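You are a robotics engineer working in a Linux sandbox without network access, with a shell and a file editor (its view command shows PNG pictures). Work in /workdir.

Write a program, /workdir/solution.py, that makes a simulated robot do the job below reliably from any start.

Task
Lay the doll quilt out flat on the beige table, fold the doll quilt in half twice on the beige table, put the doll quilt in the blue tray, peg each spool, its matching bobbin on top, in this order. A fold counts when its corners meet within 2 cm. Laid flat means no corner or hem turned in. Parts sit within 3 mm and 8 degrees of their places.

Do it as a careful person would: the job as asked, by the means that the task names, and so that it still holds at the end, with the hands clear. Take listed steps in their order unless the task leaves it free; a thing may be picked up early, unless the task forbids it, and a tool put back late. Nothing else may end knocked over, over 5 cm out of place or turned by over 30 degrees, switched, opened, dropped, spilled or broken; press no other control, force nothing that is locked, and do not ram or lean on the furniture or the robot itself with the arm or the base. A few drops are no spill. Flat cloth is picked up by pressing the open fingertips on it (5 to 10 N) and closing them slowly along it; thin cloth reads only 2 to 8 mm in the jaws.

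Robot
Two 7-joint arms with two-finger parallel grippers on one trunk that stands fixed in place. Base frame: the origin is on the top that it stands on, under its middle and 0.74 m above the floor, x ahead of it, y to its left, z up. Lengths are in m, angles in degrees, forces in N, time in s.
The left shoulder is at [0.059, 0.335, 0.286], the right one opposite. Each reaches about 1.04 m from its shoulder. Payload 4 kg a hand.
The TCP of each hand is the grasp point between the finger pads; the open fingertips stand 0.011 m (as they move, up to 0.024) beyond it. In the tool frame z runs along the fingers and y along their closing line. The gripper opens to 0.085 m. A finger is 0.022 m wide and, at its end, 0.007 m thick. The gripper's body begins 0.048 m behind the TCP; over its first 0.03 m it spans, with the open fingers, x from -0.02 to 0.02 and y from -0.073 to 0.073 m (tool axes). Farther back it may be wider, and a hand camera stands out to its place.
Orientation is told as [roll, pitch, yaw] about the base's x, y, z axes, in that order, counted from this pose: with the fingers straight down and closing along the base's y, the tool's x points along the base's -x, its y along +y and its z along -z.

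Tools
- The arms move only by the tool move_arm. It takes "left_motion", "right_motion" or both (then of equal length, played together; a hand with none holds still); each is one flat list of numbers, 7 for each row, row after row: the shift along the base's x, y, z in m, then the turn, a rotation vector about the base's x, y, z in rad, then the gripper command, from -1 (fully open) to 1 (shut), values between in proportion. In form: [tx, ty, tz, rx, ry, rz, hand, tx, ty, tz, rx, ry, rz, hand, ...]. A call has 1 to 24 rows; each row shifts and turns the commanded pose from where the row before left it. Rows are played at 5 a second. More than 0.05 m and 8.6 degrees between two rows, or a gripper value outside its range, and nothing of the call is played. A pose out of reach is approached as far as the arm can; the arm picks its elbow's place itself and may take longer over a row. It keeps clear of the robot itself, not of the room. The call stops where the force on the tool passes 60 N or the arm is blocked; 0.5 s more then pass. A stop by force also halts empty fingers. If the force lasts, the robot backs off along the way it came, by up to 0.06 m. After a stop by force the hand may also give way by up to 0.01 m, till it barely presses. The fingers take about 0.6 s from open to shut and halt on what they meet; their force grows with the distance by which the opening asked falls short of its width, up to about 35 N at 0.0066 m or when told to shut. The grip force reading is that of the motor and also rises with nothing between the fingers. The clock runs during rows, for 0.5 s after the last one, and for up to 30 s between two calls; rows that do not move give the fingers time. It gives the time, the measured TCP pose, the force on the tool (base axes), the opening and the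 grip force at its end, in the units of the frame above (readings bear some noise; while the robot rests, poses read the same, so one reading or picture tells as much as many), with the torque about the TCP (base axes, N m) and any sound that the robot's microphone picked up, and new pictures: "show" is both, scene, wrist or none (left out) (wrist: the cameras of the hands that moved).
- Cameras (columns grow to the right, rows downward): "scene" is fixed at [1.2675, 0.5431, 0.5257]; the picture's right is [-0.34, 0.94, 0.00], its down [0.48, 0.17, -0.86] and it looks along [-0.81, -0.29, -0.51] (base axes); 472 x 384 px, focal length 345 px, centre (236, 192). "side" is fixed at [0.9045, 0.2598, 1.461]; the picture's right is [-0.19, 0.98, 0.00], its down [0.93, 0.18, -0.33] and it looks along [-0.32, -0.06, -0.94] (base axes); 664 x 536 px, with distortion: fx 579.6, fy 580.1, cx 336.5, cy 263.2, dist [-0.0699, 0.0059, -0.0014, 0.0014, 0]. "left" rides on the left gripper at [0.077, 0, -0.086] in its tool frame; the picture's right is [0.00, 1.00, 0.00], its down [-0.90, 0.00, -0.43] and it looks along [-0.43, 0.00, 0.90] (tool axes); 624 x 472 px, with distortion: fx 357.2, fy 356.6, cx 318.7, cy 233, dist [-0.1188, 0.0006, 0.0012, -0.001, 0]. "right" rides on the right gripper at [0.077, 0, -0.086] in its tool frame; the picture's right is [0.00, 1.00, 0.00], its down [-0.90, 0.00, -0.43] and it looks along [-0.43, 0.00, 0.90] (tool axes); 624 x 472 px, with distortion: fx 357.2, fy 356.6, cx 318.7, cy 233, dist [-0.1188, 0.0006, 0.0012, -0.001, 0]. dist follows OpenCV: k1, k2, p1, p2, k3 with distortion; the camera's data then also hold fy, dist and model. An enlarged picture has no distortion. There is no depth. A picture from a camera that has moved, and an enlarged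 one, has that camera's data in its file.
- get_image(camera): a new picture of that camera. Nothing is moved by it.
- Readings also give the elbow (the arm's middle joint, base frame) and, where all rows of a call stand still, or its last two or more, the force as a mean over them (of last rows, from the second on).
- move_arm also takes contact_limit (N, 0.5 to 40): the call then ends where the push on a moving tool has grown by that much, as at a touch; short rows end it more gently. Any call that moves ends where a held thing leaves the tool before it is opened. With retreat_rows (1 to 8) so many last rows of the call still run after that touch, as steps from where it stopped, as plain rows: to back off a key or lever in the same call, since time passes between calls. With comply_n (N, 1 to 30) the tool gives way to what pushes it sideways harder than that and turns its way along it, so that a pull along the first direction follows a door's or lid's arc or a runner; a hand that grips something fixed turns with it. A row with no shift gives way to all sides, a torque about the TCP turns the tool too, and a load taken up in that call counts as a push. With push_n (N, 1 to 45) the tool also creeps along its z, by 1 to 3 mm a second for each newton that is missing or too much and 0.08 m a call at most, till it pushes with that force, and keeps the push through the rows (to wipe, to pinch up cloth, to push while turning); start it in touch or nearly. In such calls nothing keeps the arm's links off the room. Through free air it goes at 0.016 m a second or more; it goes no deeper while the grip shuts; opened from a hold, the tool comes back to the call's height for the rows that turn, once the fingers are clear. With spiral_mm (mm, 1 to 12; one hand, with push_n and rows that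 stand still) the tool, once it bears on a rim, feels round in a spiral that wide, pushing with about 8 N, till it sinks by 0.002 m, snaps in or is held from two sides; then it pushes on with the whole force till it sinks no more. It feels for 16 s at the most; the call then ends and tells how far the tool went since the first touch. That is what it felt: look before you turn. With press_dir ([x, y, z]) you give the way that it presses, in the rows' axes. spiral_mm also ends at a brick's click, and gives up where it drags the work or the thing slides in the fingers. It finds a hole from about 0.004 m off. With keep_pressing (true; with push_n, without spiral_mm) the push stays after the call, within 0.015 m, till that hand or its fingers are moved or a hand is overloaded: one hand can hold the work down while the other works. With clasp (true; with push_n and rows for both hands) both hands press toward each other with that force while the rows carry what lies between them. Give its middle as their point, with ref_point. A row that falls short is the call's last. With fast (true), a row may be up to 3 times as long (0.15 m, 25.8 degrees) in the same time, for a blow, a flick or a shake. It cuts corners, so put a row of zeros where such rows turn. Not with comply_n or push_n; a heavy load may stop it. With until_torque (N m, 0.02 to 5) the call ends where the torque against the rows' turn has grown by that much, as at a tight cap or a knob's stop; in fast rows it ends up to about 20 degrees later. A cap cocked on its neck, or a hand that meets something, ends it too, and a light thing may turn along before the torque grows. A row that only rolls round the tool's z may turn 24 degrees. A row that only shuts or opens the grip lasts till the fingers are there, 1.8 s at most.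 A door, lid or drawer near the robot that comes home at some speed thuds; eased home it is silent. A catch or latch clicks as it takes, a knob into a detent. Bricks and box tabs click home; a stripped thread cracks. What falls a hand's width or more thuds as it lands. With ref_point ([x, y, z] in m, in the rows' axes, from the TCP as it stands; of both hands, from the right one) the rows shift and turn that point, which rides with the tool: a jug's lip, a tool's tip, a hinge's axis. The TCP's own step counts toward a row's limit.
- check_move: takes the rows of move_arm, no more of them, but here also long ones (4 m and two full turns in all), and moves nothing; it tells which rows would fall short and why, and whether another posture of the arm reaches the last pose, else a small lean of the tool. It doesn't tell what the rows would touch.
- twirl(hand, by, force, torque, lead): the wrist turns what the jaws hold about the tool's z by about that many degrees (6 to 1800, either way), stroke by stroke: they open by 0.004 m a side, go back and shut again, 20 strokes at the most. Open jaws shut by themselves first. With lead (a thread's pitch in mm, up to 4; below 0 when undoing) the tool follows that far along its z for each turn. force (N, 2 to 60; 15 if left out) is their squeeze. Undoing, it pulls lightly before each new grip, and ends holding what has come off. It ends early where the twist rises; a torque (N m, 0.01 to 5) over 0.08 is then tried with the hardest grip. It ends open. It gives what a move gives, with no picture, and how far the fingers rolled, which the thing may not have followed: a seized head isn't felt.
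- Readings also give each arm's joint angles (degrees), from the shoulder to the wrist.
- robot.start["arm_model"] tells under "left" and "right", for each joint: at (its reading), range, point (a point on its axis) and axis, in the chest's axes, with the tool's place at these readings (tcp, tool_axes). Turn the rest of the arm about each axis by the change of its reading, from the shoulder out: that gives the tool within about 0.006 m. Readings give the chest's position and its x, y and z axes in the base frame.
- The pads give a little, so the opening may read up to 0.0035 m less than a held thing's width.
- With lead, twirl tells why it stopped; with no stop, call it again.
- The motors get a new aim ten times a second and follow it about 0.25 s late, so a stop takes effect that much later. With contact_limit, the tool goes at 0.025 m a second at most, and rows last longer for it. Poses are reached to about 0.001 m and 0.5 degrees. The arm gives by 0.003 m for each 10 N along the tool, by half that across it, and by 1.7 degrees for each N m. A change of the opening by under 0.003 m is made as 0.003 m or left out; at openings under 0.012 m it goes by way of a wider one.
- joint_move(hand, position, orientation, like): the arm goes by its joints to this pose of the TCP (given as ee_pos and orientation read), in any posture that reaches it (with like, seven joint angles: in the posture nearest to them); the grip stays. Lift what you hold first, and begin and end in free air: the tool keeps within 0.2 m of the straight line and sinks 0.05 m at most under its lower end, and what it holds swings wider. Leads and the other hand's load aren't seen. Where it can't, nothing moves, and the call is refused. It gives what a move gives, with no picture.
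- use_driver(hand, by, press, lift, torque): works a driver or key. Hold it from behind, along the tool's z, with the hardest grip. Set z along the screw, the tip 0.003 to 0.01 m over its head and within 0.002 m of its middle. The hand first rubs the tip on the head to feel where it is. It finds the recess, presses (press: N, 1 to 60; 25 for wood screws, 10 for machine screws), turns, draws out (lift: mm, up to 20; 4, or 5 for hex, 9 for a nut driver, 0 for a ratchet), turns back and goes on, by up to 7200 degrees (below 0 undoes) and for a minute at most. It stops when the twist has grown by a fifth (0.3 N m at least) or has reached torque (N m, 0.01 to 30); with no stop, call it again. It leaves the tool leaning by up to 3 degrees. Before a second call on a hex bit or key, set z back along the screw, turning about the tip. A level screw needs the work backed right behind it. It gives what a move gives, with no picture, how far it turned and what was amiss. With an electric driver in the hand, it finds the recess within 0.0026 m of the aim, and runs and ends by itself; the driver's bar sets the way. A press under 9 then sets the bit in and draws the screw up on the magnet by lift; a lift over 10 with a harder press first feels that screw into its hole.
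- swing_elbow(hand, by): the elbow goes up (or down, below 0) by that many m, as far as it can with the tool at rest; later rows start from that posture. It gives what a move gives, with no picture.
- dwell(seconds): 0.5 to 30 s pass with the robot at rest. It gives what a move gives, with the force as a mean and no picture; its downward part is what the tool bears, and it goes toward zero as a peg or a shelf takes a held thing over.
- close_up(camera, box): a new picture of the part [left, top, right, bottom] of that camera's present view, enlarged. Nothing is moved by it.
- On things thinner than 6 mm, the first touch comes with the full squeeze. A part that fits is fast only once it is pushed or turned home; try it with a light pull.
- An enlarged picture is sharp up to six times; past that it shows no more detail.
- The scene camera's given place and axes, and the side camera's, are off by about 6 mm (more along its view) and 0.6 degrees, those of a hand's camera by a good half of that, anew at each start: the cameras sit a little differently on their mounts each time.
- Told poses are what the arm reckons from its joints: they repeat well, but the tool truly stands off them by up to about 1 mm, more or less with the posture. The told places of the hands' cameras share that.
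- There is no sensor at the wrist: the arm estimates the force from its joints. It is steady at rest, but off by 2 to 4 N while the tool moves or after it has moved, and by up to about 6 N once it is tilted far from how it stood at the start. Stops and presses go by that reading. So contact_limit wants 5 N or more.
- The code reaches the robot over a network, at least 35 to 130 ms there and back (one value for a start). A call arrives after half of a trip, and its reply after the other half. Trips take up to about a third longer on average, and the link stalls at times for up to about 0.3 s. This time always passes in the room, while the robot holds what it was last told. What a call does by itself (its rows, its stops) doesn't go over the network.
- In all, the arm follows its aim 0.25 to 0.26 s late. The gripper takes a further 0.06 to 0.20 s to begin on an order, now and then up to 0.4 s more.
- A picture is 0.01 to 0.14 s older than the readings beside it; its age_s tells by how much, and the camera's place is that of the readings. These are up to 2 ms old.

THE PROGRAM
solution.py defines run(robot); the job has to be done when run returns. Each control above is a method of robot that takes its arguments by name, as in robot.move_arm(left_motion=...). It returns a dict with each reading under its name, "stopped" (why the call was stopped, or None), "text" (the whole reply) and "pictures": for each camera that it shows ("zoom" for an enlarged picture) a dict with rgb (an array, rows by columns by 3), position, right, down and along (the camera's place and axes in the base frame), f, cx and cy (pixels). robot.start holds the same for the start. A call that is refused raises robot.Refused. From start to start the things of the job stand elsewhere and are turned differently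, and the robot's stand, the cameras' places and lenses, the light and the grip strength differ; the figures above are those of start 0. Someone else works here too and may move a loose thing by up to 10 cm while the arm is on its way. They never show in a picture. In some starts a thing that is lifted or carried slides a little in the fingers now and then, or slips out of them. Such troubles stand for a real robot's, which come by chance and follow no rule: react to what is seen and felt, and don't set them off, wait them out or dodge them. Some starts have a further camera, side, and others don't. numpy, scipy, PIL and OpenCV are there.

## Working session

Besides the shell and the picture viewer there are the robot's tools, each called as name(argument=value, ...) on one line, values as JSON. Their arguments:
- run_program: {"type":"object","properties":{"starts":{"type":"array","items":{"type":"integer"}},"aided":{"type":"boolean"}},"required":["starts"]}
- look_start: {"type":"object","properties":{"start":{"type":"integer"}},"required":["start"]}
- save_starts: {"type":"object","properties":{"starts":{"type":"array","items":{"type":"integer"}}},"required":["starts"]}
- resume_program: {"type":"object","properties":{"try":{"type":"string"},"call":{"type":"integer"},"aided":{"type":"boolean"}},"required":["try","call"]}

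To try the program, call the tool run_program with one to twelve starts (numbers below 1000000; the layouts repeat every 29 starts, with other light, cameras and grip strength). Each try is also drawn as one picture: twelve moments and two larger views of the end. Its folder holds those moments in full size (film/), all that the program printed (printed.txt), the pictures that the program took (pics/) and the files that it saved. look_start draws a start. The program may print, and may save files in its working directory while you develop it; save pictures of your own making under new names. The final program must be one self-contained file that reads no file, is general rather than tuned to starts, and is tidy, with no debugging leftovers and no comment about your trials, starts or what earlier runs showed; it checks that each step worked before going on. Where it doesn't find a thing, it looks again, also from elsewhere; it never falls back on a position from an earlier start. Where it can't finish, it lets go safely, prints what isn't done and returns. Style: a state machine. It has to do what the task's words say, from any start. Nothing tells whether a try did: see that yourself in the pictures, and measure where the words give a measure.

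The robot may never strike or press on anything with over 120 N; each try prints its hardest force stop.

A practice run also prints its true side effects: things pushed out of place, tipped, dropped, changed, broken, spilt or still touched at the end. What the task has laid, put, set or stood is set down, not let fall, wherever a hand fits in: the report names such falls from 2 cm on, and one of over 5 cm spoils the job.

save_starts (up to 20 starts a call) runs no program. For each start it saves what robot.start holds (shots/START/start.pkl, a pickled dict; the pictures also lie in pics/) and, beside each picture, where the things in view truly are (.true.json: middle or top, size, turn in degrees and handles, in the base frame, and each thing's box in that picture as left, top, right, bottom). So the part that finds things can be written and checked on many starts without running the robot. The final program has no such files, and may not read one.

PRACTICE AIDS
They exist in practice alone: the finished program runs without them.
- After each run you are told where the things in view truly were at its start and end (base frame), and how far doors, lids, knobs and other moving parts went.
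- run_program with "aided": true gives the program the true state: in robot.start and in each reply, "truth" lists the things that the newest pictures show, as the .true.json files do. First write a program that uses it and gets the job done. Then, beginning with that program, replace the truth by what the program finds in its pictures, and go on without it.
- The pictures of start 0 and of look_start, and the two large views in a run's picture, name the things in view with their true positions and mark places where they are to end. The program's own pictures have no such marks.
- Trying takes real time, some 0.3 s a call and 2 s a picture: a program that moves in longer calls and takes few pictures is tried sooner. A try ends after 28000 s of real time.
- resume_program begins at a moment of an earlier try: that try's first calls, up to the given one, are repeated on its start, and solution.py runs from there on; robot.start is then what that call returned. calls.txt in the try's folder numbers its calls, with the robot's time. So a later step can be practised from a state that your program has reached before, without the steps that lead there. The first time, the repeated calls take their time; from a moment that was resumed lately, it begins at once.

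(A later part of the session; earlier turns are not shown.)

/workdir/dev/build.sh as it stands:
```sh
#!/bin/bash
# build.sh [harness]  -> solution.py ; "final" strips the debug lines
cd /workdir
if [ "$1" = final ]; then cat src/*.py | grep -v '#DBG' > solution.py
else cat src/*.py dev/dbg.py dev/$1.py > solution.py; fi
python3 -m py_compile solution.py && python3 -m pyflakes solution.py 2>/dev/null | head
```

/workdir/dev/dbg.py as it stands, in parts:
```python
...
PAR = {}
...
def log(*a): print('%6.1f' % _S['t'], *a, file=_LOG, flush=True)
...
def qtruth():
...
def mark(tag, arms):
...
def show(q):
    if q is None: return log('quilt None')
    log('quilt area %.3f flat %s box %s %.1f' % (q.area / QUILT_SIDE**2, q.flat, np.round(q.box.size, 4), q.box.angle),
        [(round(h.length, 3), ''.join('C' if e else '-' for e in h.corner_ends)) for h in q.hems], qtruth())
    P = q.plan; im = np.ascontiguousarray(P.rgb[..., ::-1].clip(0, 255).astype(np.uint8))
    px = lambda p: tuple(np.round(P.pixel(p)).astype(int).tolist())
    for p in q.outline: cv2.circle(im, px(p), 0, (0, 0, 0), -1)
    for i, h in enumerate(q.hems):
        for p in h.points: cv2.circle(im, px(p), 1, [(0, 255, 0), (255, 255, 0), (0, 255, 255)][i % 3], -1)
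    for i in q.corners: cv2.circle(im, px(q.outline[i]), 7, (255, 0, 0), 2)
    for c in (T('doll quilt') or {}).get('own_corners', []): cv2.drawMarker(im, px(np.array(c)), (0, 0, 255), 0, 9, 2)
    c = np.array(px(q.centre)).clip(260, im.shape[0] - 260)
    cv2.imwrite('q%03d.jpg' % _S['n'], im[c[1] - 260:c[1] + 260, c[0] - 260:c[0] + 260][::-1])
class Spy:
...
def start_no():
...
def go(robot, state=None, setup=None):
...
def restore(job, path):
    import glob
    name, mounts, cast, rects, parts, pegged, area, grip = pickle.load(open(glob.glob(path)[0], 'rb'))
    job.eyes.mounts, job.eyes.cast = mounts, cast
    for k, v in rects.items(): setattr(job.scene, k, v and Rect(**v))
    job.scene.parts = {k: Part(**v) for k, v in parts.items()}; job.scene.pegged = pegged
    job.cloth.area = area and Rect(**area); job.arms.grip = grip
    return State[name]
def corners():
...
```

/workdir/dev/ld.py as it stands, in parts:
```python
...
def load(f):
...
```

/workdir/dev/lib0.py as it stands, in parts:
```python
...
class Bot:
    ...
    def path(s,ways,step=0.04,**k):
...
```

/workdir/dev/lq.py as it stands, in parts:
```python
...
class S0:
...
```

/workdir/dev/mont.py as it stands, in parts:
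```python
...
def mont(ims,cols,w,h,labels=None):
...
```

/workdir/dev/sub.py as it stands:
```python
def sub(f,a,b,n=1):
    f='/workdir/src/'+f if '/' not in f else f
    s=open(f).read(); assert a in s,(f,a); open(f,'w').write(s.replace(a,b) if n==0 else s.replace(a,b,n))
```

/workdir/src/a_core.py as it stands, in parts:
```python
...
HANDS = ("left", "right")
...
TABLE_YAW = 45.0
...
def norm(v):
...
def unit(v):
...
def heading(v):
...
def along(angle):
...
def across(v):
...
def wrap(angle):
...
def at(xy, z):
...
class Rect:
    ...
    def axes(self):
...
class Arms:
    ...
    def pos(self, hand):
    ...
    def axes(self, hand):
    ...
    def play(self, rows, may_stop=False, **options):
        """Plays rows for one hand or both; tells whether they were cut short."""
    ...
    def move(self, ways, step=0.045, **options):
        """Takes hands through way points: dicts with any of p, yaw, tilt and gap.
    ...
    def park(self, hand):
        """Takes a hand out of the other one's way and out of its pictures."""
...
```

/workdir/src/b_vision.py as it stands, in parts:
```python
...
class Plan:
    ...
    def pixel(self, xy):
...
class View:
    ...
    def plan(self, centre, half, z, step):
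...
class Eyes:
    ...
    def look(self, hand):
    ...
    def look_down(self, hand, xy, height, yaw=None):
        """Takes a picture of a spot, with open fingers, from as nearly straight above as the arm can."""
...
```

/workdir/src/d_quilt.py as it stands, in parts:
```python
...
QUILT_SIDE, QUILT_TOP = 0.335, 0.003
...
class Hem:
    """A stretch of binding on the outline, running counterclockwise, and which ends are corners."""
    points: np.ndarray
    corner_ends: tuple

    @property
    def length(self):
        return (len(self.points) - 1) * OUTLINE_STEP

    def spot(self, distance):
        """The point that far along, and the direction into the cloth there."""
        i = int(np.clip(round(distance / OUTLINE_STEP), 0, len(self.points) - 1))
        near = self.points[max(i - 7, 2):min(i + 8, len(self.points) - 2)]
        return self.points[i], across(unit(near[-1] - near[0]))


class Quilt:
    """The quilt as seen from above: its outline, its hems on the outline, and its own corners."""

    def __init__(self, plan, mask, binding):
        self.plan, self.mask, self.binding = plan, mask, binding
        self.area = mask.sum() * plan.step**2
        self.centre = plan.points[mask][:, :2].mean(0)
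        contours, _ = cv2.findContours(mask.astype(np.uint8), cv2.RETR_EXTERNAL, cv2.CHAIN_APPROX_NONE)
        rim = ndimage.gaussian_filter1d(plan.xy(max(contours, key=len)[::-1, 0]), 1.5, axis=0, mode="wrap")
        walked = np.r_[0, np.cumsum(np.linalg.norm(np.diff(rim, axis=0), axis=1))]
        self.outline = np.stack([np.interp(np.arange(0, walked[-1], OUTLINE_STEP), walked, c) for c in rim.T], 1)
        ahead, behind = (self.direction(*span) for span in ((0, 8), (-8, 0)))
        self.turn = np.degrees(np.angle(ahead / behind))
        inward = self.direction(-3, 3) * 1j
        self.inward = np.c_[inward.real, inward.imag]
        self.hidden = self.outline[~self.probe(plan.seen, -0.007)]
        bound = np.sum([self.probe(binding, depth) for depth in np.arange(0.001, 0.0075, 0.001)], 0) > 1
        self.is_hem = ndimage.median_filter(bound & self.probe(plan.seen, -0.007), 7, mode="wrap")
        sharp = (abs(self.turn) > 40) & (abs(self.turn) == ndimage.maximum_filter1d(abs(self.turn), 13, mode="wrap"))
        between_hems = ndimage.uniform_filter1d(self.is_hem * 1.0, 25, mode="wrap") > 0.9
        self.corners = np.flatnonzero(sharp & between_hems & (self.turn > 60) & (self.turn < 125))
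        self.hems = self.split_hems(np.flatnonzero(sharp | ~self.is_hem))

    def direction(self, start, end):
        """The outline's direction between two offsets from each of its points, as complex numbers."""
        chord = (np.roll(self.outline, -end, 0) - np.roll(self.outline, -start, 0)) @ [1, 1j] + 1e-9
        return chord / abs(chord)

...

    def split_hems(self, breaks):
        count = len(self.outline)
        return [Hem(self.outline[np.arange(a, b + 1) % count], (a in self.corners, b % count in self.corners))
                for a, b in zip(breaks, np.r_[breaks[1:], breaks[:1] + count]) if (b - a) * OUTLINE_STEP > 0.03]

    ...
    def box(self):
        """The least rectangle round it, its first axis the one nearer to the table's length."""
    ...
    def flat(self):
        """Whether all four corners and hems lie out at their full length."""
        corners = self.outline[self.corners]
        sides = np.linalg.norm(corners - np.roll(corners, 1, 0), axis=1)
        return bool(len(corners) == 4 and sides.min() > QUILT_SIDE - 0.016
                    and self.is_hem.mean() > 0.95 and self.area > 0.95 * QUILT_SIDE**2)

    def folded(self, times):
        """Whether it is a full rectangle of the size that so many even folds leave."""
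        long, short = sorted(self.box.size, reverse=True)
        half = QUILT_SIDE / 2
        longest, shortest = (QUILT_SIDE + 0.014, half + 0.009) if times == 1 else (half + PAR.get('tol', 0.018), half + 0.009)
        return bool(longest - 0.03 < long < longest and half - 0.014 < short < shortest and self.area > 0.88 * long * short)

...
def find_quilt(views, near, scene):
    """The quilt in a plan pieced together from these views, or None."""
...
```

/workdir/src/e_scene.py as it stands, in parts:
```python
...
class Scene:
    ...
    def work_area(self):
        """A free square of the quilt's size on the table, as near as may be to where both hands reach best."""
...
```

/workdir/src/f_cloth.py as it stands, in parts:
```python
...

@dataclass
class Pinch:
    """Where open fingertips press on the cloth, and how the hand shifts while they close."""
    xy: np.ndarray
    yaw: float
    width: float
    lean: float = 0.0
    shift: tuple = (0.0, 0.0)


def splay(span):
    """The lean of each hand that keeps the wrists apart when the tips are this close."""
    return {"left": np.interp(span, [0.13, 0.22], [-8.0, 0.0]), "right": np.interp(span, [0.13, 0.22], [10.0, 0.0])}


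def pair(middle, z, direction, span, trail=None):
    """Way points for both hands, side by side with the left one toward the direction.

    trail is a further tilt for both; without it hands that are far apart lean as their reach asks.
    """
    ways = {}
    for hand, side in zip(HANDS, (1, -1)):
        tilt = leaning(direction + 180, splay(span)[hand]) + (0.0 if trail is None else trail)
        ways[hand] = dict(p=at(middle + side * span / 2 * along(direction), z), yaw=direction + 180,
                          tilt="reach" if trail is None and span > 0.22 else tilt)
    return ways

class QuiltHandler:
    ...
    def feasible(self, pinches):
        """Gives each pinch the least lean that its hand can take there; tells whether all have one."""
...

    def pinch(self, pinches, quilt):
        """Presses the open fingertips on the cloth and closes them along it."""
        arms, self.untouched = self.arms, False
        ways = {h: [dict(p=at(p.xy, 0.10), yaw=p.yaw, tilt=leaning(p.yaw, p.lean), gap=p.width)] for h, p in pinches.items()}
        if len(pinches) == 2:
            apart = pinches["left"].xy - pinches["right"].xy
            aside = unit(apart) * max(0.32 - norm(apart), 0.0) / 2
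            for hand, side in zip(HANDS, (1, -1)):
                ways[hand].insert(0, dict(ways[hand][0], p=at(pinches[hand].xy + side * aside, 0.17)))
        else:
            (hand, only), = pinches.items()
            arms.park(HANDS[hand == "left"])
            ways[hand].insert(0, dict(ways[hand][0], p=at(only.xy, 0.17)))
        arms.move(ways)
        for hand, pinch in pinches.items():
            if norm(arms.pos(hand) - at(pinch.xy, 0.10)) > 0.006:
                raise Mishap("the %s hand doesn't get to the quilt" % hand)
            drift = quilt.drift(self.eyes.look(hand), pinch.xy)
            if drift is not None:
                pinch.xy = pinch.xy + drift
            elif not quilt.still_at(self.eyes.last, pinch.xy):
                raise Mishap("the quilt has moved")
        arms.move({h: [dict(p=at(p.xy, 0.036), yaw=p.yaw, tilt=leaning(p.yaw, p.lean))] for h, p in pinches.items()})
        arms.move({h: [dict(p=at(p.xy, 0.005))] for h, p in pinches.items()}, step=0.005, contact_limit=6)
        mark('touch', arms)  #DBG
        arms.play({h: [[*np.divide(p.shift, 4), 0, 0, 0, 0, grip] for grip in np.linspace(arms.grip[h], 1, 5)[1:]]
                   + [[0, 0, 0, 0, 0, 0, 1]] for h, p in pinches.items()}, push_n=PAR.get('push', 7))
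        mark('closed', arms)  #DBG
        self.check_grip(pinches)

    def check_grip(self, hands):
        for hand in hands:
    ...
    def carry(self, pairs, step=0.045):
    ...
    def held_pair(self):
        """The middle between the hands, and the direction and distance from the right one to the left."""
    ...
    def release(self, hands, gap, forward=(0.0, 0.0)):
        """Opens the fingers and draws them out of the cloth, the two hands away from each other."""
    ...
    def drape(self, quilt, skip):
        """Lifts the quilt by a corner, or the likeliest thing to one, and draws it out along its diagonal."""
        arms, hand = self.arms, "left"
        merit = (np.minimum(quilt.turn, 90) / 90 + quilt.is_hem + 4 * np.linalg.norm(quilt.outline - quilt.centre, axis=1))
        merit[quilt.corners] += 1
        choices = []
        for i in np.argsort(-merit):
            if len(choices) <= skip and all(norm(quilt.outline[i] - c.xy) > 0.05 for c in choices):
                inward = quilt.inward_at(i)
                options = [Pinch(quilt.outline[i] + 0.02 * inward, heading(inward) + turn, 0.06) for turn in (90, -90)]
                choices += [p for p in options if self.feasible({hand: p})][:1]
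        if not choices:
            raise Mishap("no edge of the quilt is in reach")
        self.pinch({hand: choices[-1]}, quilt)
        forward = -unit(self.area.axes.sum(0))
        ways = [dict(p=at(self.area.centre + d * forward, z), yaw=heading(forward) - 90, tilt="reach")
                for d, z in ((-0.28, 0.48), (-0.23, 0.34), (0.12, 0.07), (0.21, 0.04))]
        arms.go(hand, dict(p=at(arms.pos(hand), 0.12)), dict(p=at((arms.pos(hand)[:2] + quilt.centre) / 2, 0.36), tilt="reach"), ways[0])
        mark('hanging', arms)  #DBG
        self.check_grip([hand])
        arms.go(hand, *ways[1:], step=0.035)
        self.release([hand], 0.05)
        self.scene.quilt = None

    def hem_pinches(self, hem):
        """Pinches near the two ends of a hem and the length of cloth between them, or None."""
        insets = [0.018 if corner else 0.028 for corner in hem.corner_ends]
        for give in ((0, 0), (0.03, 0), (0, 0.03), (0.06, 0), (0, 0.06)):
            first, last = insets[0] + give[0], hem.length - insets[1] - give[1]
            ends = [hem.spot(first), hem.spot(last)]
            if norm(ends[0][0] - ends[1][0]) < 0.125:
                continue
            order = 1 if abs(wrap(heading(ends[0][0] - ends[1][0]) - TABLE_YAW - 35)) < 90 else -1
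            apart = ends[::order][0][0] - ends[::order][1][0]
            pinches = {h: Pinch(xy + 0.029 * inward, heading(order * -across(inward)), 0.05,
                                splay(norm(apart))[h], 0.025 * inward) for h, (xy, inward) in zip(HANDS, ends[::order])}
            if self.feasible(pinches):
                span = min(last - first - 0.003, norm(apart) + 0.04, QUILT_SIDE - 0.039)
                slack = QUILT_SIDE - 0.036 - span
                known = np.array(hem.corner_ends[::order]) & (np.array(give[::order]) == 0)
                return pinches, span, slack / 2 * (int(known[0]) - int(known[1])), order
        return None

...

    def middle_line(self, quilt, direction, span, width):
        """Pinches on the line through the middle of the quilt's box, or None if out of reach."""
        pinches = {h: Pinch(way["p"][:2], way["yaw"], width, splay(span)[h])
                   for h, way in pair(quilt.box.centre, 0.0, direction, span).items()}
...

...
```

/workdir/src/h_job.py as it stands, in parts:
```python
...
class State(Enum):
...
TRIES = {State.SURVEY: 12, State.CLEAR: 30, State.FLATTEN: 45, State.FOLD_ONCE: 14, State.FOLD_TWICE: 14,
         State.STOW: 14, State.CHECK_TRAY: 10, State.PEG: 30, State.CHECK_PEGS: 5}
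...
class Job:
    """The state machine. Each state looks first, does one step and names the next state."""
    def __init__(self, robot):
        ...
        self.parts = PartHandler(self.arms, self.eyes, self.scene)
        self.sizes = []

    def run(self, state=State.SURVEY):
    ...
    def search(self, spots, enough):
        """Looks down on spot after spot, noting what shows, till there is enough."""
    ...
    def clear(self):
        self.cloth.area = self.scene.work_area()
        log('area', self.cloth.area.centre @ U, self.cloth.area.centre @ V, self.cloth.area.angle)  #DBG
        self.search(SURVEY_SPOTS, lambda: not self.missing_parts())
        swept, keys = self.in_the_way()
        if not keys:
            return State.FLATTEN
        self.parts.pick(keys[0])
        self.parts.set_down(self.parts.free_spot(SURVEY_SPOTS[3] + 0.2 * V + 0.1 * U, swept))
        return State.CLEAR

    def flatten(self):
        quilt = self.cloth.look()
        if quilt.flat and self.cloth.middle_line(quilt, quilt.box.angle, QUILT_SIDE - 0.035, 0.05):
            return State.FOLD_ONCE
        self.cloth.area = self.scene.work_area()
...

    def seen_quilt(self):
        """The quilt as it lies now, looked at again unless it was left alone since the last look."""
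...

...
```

View /tmp/m.png

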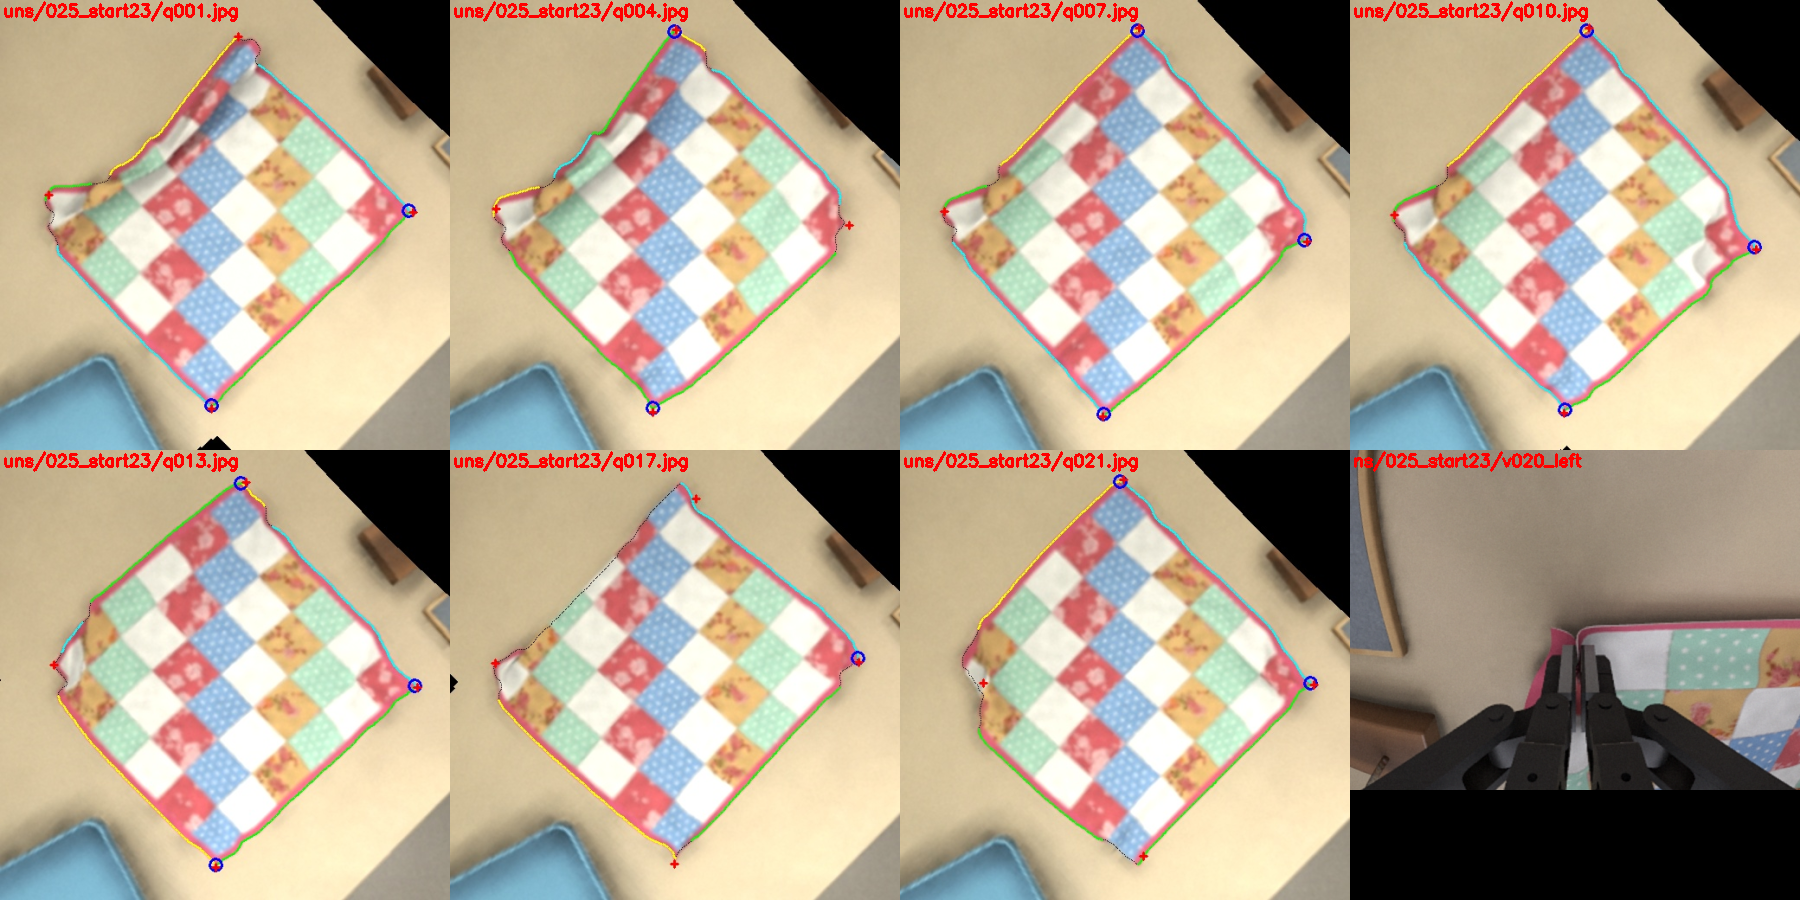

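```bash
cd /workdir; cat > /tmp/e.py <<'EOF'
exec(open('dev/sub.py').read())
sub('dev/dbg.py',"    job.cloth.area = area and Rect(**area); job.arms.grip = grip\n","    job.cloth.area = area and Rect(**area); job.arms.grip = grip; job.scene.seen_from = {k: 0.45 for k in rects}\n")
EOF
python3 /tmp/e.py; cat > dev/x2.py <<'EOF'

def drag(job, spots, push=5, gap=0.02, n=5):
    arms = job.arms
    if len(spots) == 1: arms.park(HANDS['left' in spots])
    arms.move({h: [dict(p=at(p, 0.12), yaw=225, tilt=(0, 0), gap=gap), dict(p=at(p, 0.036))] for h, (p, d) in spots.items()})
    arms.move({h: [dict(p=at(p, 0.005))] for h, (p, d) in spots.items()}, step=0.005, contact_limit=5)
    mark('touch', arms)
    arms.play({h: [[*(d / n), 0, 0, 0, 0, arms.grip[h]]] * n for h, (p, d) in spots.items()}, push_n=push)
    mark('dragged', arms)
    arms.move({h: [dict(p=at(arms.pos(h), 0.12))] for h in spots})
def peek(job, i):
    job.arms.park('right')
    job.eyes.look_down('left', corners()[i], 0.16, 225)
def run(robot):
    job = _S['job'] = Job(Spy(robot)); s = start_no()
    restore(job, '/workdir/runs/023_start%d/state_%03d.pkl' % (s, {18: 47, 23: 68}[s]))
    q = job.cloth.look()
    peek(job, 1); peek(job, 2)
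    C = corners()
    drag(job, dict(left=(C[3] - 0.04 * U + 0.025 * V, -0.07 * V), right=(C[0] + 0.04 * U + 0.025 * V, -0.07 * V)))
    q = job.cloth.look()
    peek(job, 1); C = corners()
    drag(job, dict(left=(C[2] - 0.02 * U - 0.02 * V, 0.07 * V + 0.008 * U), right=(C[1] + 0.02 * U - 0.02 * V, 0.07 * V - 0.008 * U)))
    q = job.cloth.look()
    peek(job, 1)
EOF
dev/build.sh x2
```

```text
(no output)
```

resume_program(try="023_start23", call=68, aided=true)

```text
start 23: the program ran to its end; ended at 200 s after 28 calls; force stops 0; side effects: none; picture: runs/026_start23/film.png
truly, at the start (base frame, m): doll quilt middle [0.528, 0.452, 0.019], its own corners [[0.562, 0.46, 0.001], [0.578, 0.383, 0.001], [0.394, 0.448, 0.001], [0.484, 0.609, 0.001]], 31% lying open; beige table top [0.172, 0.082, 0.0], turned 45.0 degrees; basket top [0.254, -0.142, 0.004], turned 28.0 degrees; peg stand middle [0.678, 0.351, 0.042], turned 36.0 degrees; teal quilting spool middle [0.473, 0.231, 0.022], turned -85.0 degrees; teal bobbin middle [0.759, 0.156, 0.01], turned 28.0 degrees; orange quilting spool middle [0.789, 0.306, 0.03], turned 41.0 degrees; orange bobbin middle [0.793, 0.238, 0.014], turned 41.0 degrees; blue tray middle [0.254, -0.142, 0.02], turned 28.0 degrees
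truly, at the end (base frame, m): doll quilt middle [0.42, 0.182, 0.002], its own corners [[0.417, -0.051, 0.001], [0.197, 0.185, 0.01], [0.429, 0.417, 0.001], [0.655, 0.178, 0.001]], 98% lying open; beige table top [0.172, 0.082, 0.0], turned 45.0 degrees; basket top [0.254, -0.142, 0.004], turned 28.0 degrees; peg stand middle [0.678, 0.351, 0.042], turned 36.0 degrees; teal quilting spool middle [0.36, 0.71, 0.022], turned -22.0 degrees; teal bobbin middle [0.759, 0.156, 0.01], turned 28.0 degrees; orange quilting spool middle [0.789, 0.306, 0.03], turned 41.0 degrees; orange bobbin middle [0.793, 0.238, 0.014], turned 41.0 degrees; blue tray middle [0.254, -0.142, 0.02], turned 28.0 degrees
```

```bash
cd /workdir; d=$(ls -d runs/* | tail -1); grep -v -E "pic|drift|mount" $d/log.txt | cut -c1-230; python3 dev/mont.py /tmp/m.png 4 480 400 $d/q*.jpg $d/v*left.png
```

```text
 145.1 quilt area 0.818 flat False box [0.3343 0.3116] 42.4 [(0.322, 'CC'), (0.244, 'C-'), (0.216, '--'), (0.064, '--'), (0.258, '-C')] Q [(264, -332, 1), (305, -24, 10), (590, -49, 1), (589, -336, 1)] open 0.83 top 0.026 pair 311
 161.6    touch gaps [0.0204, 0.0197] Fz [-1.0, 0.9] Q [(262, -332, 1), (305, -24, 10), (590, -49, 1), (592, -336, 1)] open 0.83 top 0.026 pair 311 all 432
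 163.2    dragged gaps [0.0207, 0.0197] Fz [5.6, 4.5] Q [(262, -400, 1), (278, -74, 10), (597, -79, 1), (593, -404, 1)] open 0.97 top 0.010 pair 327 all 464
 170.1 quilt area 0.958 flat False box [0.3307 0.3337] 43.9 [(0.326, 'CC'), (0.26, 'C-'), (0.058, '-C'), (0.324, 'C-'), (0.322, '-C')] Q [(261, -400, 1), (278, -74, 10), (597, -79, 1), (592, -404, 1)] open 0.97 top 0.010 pair 326 
 185.0    touch gaps [0.0201, 0.0204] Fz [1.2, 1.5] Q [(261, -400, 1), (278, -76, 10), (597, -79, 0), (592, -404, 1)] open 0.97 top 0.010 pair 325 all 464
 186.6    dragged gaps [0.0201, 0.0204] Fz [4.0, 4.5] Q [(261, -333, 1), (272, -6, 10), (604, -10, 0), (590, -342, 1)] open 1.00 top 0.010 pair 332 all 471
 191.8 quilt area 0.971 flat False box [0.335  0.3324] 43.8 [(0.326, 'CC'), (0.326, 'CC'), (0.328, 'C-'), (0.292, '-C')] Q [(259, -331, 1), (270, -8, 10), (598, -8, 1), (589, -337, 1)] open 0.98 top 0.013 pair 329 all 468
```

View /tmp/m.png

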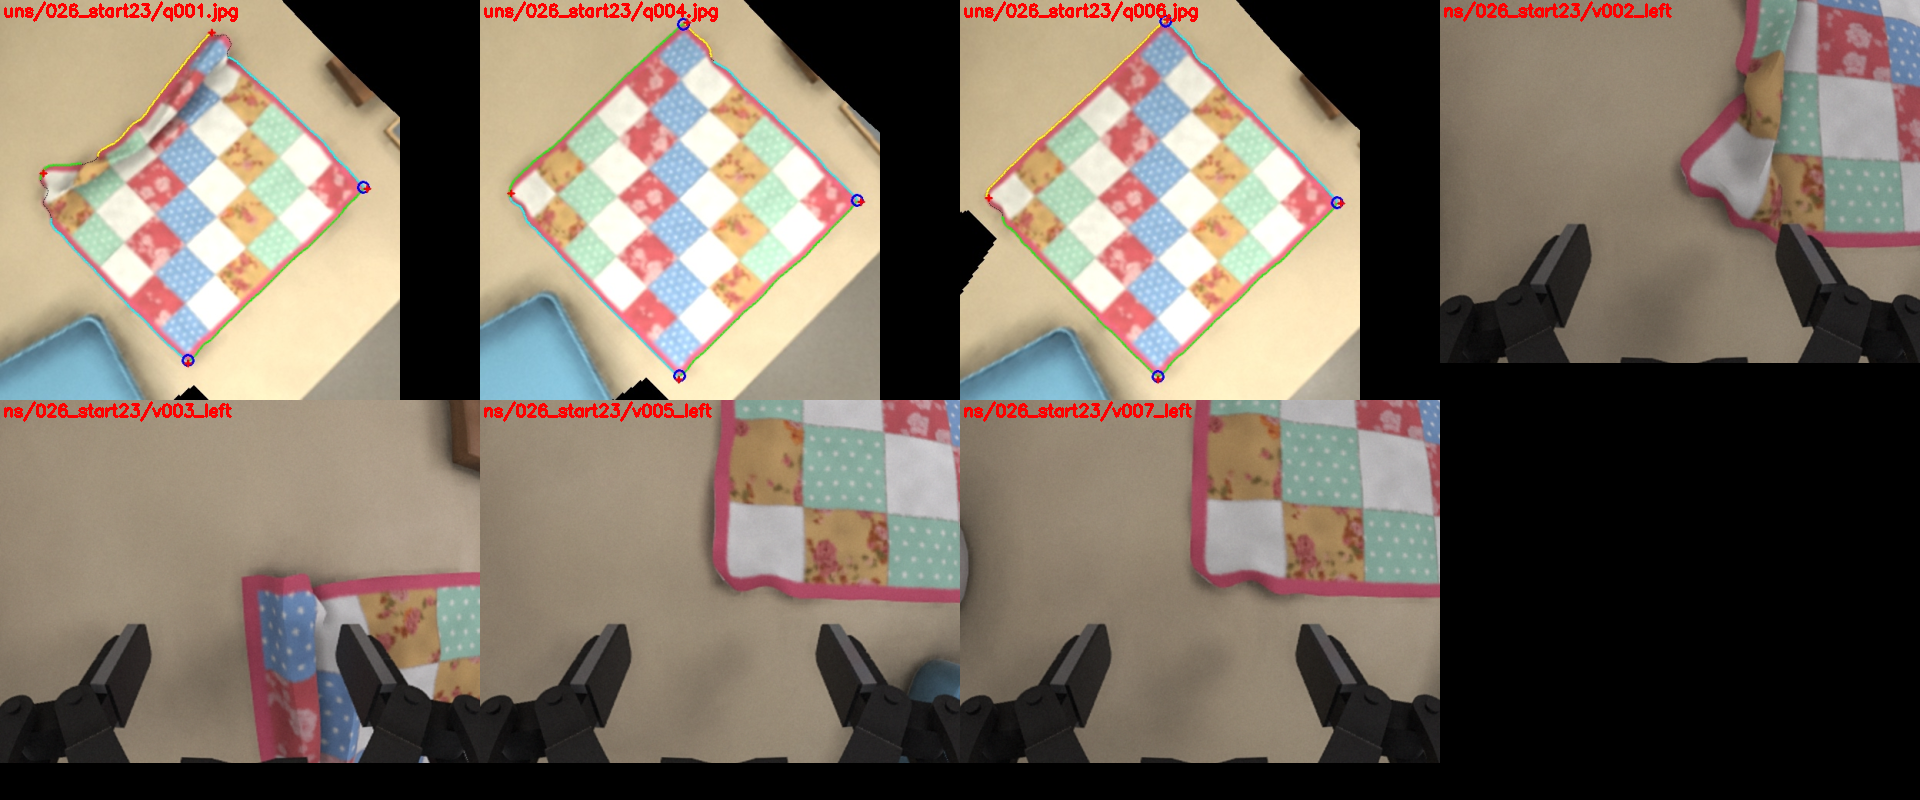

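```bash
cd /workdir; cat > /tmp/e.py <<'EOF'
import re
exec(open('dev/sub.py').read())
s=open('src/d_quilt.py').read()
a=s.index('@dataclass\nclass Hem'); b=s.index('class Quilt:')
s=s[:a]+'''@dataclass
class Edge:
    """A nearly straight stretch of the outline, running counterclockwise, and the share of it that is hem."""
    points: np.ndarray
    hem: float

    @property
    def length(self):
        return norm(self.points[-1] - self.points[0])

    @property
    def inward(self):
        return across(unit(self.points[-1] - self.points[0]))

    @property
    def depths(self):
        """How far inside the straight line between its ends each of its points lies."""
        return (self.points - self.points[0]) @ self.inward

    def spots(self, first, last):
        """Its points so far from its first end and so far from its last."""
        walked = (self.points - self.points[0]) @ -across(self.inward)
        return [self.points[abs(walked - distance).argmin()] for distance in (first, self.length - last)]


'''+s[b:]
a=s.index("        sharp = (abs(self.turn)"); b=s.index("    def direction(")
s=s[:a]+"        self.edges = self.straight_edges()\n\n"+s[b:]
a=s.index("    def split_hems("); b=s.index("    @property\n    def box")
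s=s[:a]+'''    def straight_edges(self):
        """The long edges that run between the bends of its convex hull."""
        count = len(self.outline)
        hull = cv2.approxPolyDP(cv2.convexHull(self.outline.astype(np.float32)), 0.006, True)[:, 0]
        bends = np.sort(cKDTree(self.outline).query(hull)[1])
        runs = [np.arange(first, first + (last - first) % count + 1) % count
                for step in (1, 2, 3) for first, last in zip(bends, np.roll(bends, -step))]
        edges = [Edge(self.outline[run], self.is_hem[run].mean()) for run in runs]
        return [edge for edge in edges if edge.length > 0.22 and edge.depths.min() > -0.018]

'''+s[b:]
a=s.index("        corners = self.outline[self.corners]"); b=s.index("    def folded(")
s=s[:a]+'''        box = self.box
        corners = box.centre + np.array([[1, 1], [1, -1], [-1, 1], [-1, -1]]) * box.size / 2 @ box.axes
        return bool(min(box.size) > QUILT_SIDE - 0.01 and cKDTree(self.outline).query(corners)[0].max() < 0.014
                    and self.is_hem.mean() > 0.96 and self.share > 0.955)

'''+s[b:]
s=s.replace("        self.area = mask.sum() * plan.step**2\n","        self.area = mask.sum() * plan.step**2\n        self.share = self.area / QUILT_SIDE**2\n")
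s=s.replace("its outline, its hems on the outline, and its own corners.","its outline, which parts of that are hem, and its long edges.")
open('src/d_quilt.py','w').write(s)

s=open('src/f_cloth.py').read()
a=s.index("    def hem_pinches("); b=s.index("    def middle_line(")
s=s[:a]+'''    def edge_pinches(self, edge, inset, depth, width):
        """A pinch across an edge near each of its ends, or None if the hands can't get there."""
        for give in ((0, 0), (0.025, 0), (0, 0.025), (0.05, 0), (0, 0.05)):
            spots = edge.spots(inset + give[0], inset + give[1])
            if abs(wrap(heading(spots[0] - spots[1]) - TABLE_YAW - 35)) > 90:
                spots.reverse()
            apart = spots[0] - spots[1]
            pinches = {h: Pinch(xy + depth * edge.inward, heading(-apart), width, splay(norm(apart))[h], width / 2 * edge.inward)
                       for h, xy in zip(HANDS, spots)}
            if norm(apart) > 0.18 and self.feasible(pinches):
                return pinches
        return None

    def spread(self, quilt, edges):
        """Lifts the quilt by the best of these edges, pulls that taut and lays it down square."""
        def merit(edge, pinches):
            return min(norm(pinches["left"].xy - pinches["right"].xy), 0.28) + 0.14 * edge.hem

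        grasps = [(edge, pinches) for edge in edges for pinches in [self.edge_pinches(edge, PAR.get('inset', 0.022), 0.034, 0.05)] if pinches]
        if not grasps:
            return False
        edge, pinches = max(grasps, key=lambda grasp: merit(*grasp))
        log('SPREAD', round(edge.length, 3), round(edge.hem, 2), [(round(p.xy @ U, 3), round(p.xy @ V, 3), p.lean) for p in pinches.values()])  #DBG
        self.pinch(pinches, quilt)
        arms, area = self.arms, self.area
        middle, direction, span = self.held_pair()
        forward = -np.sign(edge.inward @ across(along(direction))) * area.axes[1]
        centre = area.centre + np.clip((middle - quilt.centre) @ along(direction), -0.03, 0.03) * area.axes[0]
        arms.move({h: [dict(p=at(arms.pos(h), 0.12))] for h in HANDS})
        self.carry([pair((middle + quilt.centre) / 2, 0.3, direction, span),
                    pair(centre - 0.08 * forward, 0.39, (direction + area.angle) / 2, span),
                    pair(centre - 0.16 * forward, 0.39, area.angle, span)])
        taut = pair(centre - 0.16 * forward, 0.39, area.angle, max(span, 0.37))
        arms.move({h: [dict(p=taut[h]["p"])] for h in HANDS}, step=0.004, contact_limit=5)
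        log('stretch', round(span, 3), round(self.held_pair()[2], 3))  #DBG
        span = max(span, self.held_pair()[2] - 0.008)
        self.carry([pair(centre + d * forward, z, area.angle, span) for d, z in
                    ((-0.21, 0.35), (-0.18, 0.29), (0.03, 0.10), (0.12, 0.05), (0.16, 0.033))], step=0.03)
        self.release(HANDS, 0.05)
        self.scene.quilt = None
        return True

    def smooth(self, quilt):
        """Presses on a whole hem and drags the quilt by it, which draws out the rucks behind."""
        arms, area = self.arms, self.area
        hems = [edge for edge in quilt.edges if edge.hem > 0.85 and edge.length > 0.29 and abs(edge.inward @ area.axes[1]) > 0.8]
        drags = []
        for edge in hems:
            spots = self.edge_pinches(edge, 0.035, 0.024, 0.02)
            forward = -np.sign(edge.inward @ area.axes[1]) * area.axes[1]
            lead = (edge.points.mean(0) - area.centre) @ forward
            if spots and lead < QUILT_SIDE / 2 + 0.03:
                drags.append((np.ptp(edge.depths) + 0.2 * lead, spots, forward, lead))
        if not drags:
            return False
        _, spots, forward, lead = min(drags, key=lambda drag: drag[0])
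        log('SMOOTH', round(lead, 3), forward @ V)  #DBG
        self.touch(spots, quilt)
        middle, _, span = self.held_pair()
        sideways = np.clip((middle - area.centre) @ area.axes[0], -0.04, 0.04) - (middle - area.centre) @ area.axes[0]
        goal = area.centre + (max(QUILT_SIDE / 2, lead + 0.055) - 0.024) * forward - sideways * area.axes[0]
        arms.play({h: [[*(way["p"] - arms.pos(h))[:2] / 7, 0, 0, 0, 0, arms.grip[h]]] * 7
                   for h, way in pair(goal, 0.0, area.angle, span + 0.008).items()}, push_n=5)
        self.release(HANDS, 0.02)
        self.scene.quilt = None
        return True

'''+s[b:]
s=s.replace('''    def pinch(self, pinches, quilt):
        """Presses the open fingertips on the cloth and closes them along it."""
''','''    def touch(self, pinches, quilt):
        """Sets the open fingertips on the cloth, after a closer look at each spot."""
''')
s=s.replace('''        mark('touch', arms)  #DBG
''','''        mark('touch', arms)  #DBG

    def pinch(self, pinches, quilt):
        """Presses the open fingertips on the cloth and closes them along it."""
        arms = self.arms
        self.touch(pinches, quilt)
''')
s=s.replace("        merit[quilt.corners] += 1\n","")
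s=s.replace("Pinch(quilt.outline[i] + 0.02 * inward, heading(inward) + turn, 0.06)","Pinch(quilt.outline[i] + 0.038 * inward, heading(inward) + turn, 0.05)")
s=s.replace("        self.pinch({hand: choices[-1]}, quilt)\n","        log('DRAPE', skip, round(choices[-1].xy @ U, 3), round(choices[-1].xy @ V, 3))  #DBG\n        self.pinch({hand: choices[-1]}, quilt)\n")
open('src/f_cloth.py','w').write(s)

s=open('src/h_job.py').read()
a=s.index("        self.cloth.area = self.scene.work_area()\n        self.sizes.append"); b=s.index("    def seen_quilt(")
s=s[:a]+'''        self.cloth.area = self.scene.work_area()
        moves = self.moves
        since_drape = moves.rpartition("d")[2]
        edges = [edge for edge in quilt.edges if edge.hem > 0.6 or since_drape.count("l") < 2]
        if quilt.share > 0.78 and not moves.endswith("sss") and (quilt.share > 0.9 or not moves.endswith("s")) and self.cloth.smooth(quilt):
            self.moves += "s"
        elif since_drape.count("l") < 5 and self.cloth.spread(quilt, edges):
            self.moves += "l"
        else:
            self.moves += "d"
            self.cloth.drape(quilt, skip=moves.count("d") // 2 % 3)
        return State.FLATTEN

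'''+s[b:]
s=s.replace("        self.sizes = []\n        quilt = self.seen_quilt()","        self.moves = ''\n        quilt = self.seen_quilt()").replace("self.sizes = []","self.moves = ''")
open('src/h_job.py','w').write(s)

s=open('dev/dbg.py').read()
s=s.replace("[(round(h.length, 3), ''.join('C' if e else '-' for e in h.corner_ends)) for h in q.hems], qtruth())","'hem %.2f' % q.is_hem.mean(), qtruth())")
s=s.replace('''    for i, h in enumerate(q.hems):
        for p in h.points: cv2.circle(im, px(p), 1, [(0, 255, 0), (255, 255, 0), (0, 255, 255)][i % 3], -1)
    for i in q.corners: cv2.circle(im, px(q.outline[i]), 7, (255, 0, 0), 2)
''','''    for p in q.outline[q.is_hem]: cv2.circle(im, px(p), 1, (0, 255, 0), -1)
    for e in q.edges: cv2.line(im, px(e.points[0]), px(e.points[-1]), (255, 0, 0), 1)
''')
open('dev/dbg.py','w').write(s)
EOF
python3 /tmp/e.py; cat dev/lq.py | head -40; sed -n '/def smooth/,/return True/p' src/f_cloth.py | head -3
```

```text
exec(open('dev/ld.py').read())
def old(f):
    p,T,l=pickle.load(open(f,'rb')); h=min(HANDS,key=lambda h:norm(np.array(l[h+'_ee_pos'])-p['position']))
    R=Rotation.from_euler('xyz',l[h+'_orientation'],degrees=True).as_matrix()@tool_axes(0)
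    v=View(p,np.array(l[h+'_ee_pos']),R,l[h+'_finger_gap'],np.zeros(3),None)
    if v.gap>0.084: v.mount=fit_mount(v)
    return v,{t['name']:t for t in T or []}
class S0:
    def __init__(s,T):
        s.r=[(Rect(np.array(T[n]['centre'][:2]),T[n]['yaw'],sz),z) for n,sz,z in(('peg stand',STAND_SIZE,.021),('blue tray',TRAY_SIZE,.04)) if n in T]
    def shows_things(s,view,pts,rgb):
        m=np.zeros(len(pts),bool)
        for r,z in s.r: m|=r.distance(pts)<0.012
        return m
def draw(q,T=None):
    P=q.plan; im=np.ascontiguousarray(P.rgb[...,::-1].clip(0,255).astype(np.uint8))
    px=lambda p:tuple(np.round(P.pixel(p)).astype(int).tolist())
    for p in q.outline: cv2.circle(im,px(p),1,(0,0,0),-1)
    for i,h in enumerate(q.hems):
        for p in h.points: cv2.circle(im,px(p),1,[(0,255,0),(255,255,0),(0,255,255)][i%3],-1)
    for i in q.corners: cv2.circle(im,px(q.outline[i]),7,(255,0,0),2)
    if T and 'doll quilt' in T:
        for c in T['doll quilt']['own_corners']: cv2.drawMarker(im,px(np.array(c)),(0,0,255),0,9,2)
    c=np.array(px(q.centre)).clip(240,im.shape[0]-240)
    return im[c[1]-240:c[1]+240,c[0]-240:c[0]+240][::-1]
    def smooth(self, quilt):
        """Presses on a whole hem and drags the quilt by it, which draws out the rucks behind."""
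        arms, area = self.arms, self.area
```

```bash
cd /workdir; cat > /tmp/e.py <<'EOF'
exec(open('dev/sub.py').read())
sub('src/f_cloth.py','''        sideways = np.clip((middle - area.centre) @ area.axes[0], -0.04, 0.04) - (middle - area.centre) @ area.axes[0]
        goal = area.centre + (max(QUILT_SIDE / 2, lead + 0.055) - 0.024) * forward - sideways * area.axes[0]
''','''        aside = (middle - area.centre) @ area.axes[0] - np.clip((edge.points.mean(0) - area.centre) @ area.axes[0], -0.03, 0.03)
        goal = area.centre + (max(QUILT_SIDE / 2, lead + 0.055) - 0.024) * forward + aside * area.axes[0]
''')
sub('src/f_cloth.py',"0.2 * lead, spots, forward, lead))","0.2 * lead, edge, spots, forward, lead))")
sub('src/f_cloth.py',"_, spots, forward, lead = min(","_, edge, spots, forward, lead = min(")
EOF
python3 /tmp/e.py; cat > dev/r_all.py <<'EOF'

def run(robot):
    TRIES.update({State.FLATTEN: 10, State.FOLD_ONCE: 2, State.FOLD_TWICE: 2, State.STOW: 2, State.PEG: 7})
    go(robot)
EOF
dev/build.sh r_all; cat dev/ld.py; cat > /tmp/t.py <<'EOF'
exec(open('dev/lq.py').read())
import glob
ims=[]
for f in sorted(glob.glob('runs/023_start0/q*.jpg'))[:24]:
    n=f[-7:-4]; p=glob.glob('runs/023_start0/v%s_*.pkl'%n)[0]
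    v,T=load(p); T={t['name']:t for t in T} if isinstance(T,list) else T
    q=find_quilt([v],np.array(T['doll quilt']['centre'][:2]),S0(T))
    P=q.plan; im=np.ascontiguousarray(P.rgb[...,::-1].clip(0,255).astype(np.uint8)); px=lambda p:tuple(np.round(P.pixel(p)).astype(int).tolist())
    for e in q.edges: cv2.line(im,px(e.points[0]),px(e.points[-1]),(255,0,0) if e.hem<0.6 else (0,160,0),2)
    ims.append(im[140:660,140:660][::-1])
sys.path.insert(0,'dev'); from mont import mont
cv2.imwrite('/tmp/m.png',mont(ims,8,240,240))
EOF
(echo "import sys"; cat /tmp/t.py) > /tmp/t2.py; python3 /tmp/t2.py
```

```text
import pickle,glob,sys,time
PAR={}
def log(*a): pass
def true_rect(*a): pass
def keep(*a): pass
for f in sorted(glob.glob('/workdir/src/*.py')): exec(compile(open(f).read(),f,'exec'))
def load(f):
    f=f.replace('.png','.pkl'); p,tcp,tool,gap,mount,cast,T=pickle.load(open(f,'rb')); p['rgb']=cv2.imread(f.replace('.pkl','.png'))[...,::-1]
    return View(p,tcp,tool,gap,mount,cast),{t['name']:t for t in T or []}
sys.path.insert(0,'/workdir/dev')
from mont import mont
```

View /tmp/m.png

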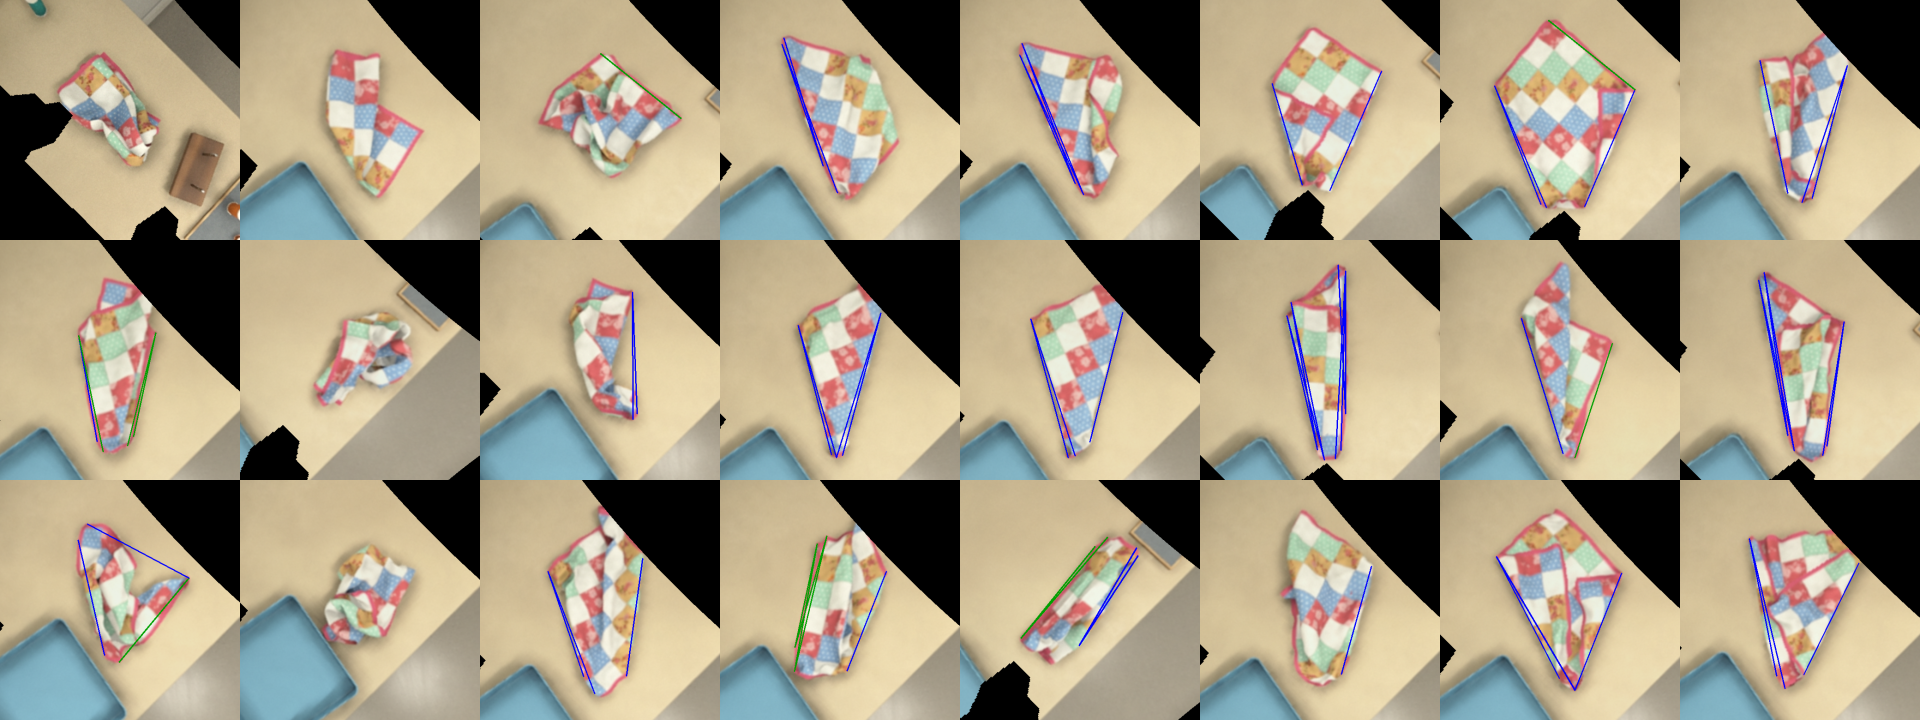

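```bash
cd /workdir; cat > dev/fl.sh <<'EOF'
#!/bin/bash
# compact story of each try of a run number
for d in /workdir/runs/$1_*; do echo -n "$(basename $d): "; python3 - $d/log.txt <<'PY'
import sys,re
out=[]
for l in open(sys.argv[1]):
    m=re.search(r'quilt area (\S+) flat (\S+) box \[(\S+)\s+(\S+)\s*\].*pair (\d+) all (\d+)',l) or re.search(r'quilt area (\S+) flat (\S+) box \[(\S+)\s+(\S+)\s*\]',l)
    if m:
        out.append(m.group(1)[:4].lstrip('0')+('F' if m.group(2)=='True' else ''))
        if st in('FOLD_TWICE','STOW','CHECK_TRAY'): out.append('[%.0fx%.0f %s]'%(float(m.group(3))*1e3,float(m.group(4))*1e3,m.group(5 if st=='FOLD_TWICE' else 6) if m.lastindex>4 else ''))
    m=re.search(r'== (\S+).*calls (\d+)',l)
    if m:
        if m.group(1)!='FLATTEN' and (not out or m.group(1)!=st): out.append(m.group(1)+'@'+m.group(2))
        st=m.group(1)
    m=re.search(r'SPREAD (\S+) (\S+)',l)
    if m: out.append('L(%s,%s)'%(m.group(1).lstrip('0'),m.group(2)))
    if 'DRAPE' in l: out.append('D')
    if 'SMOOTH' in l: out.append('S')
    if 'MISHAP' in l: out.append('<%s>'%l.split('MISHAP')[1].strip()[:60])
    if 'Traceback' in l: out.append('CRASH')
    if 'ELBOW' in l: out.append('ELBOW')
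    if 'END' in l: out.append(l.split('Q')[0].strip())
print(' '.join(out))
PY
done
EOF
chmod +x dev/fl.sh
```

```text
(no output)
```

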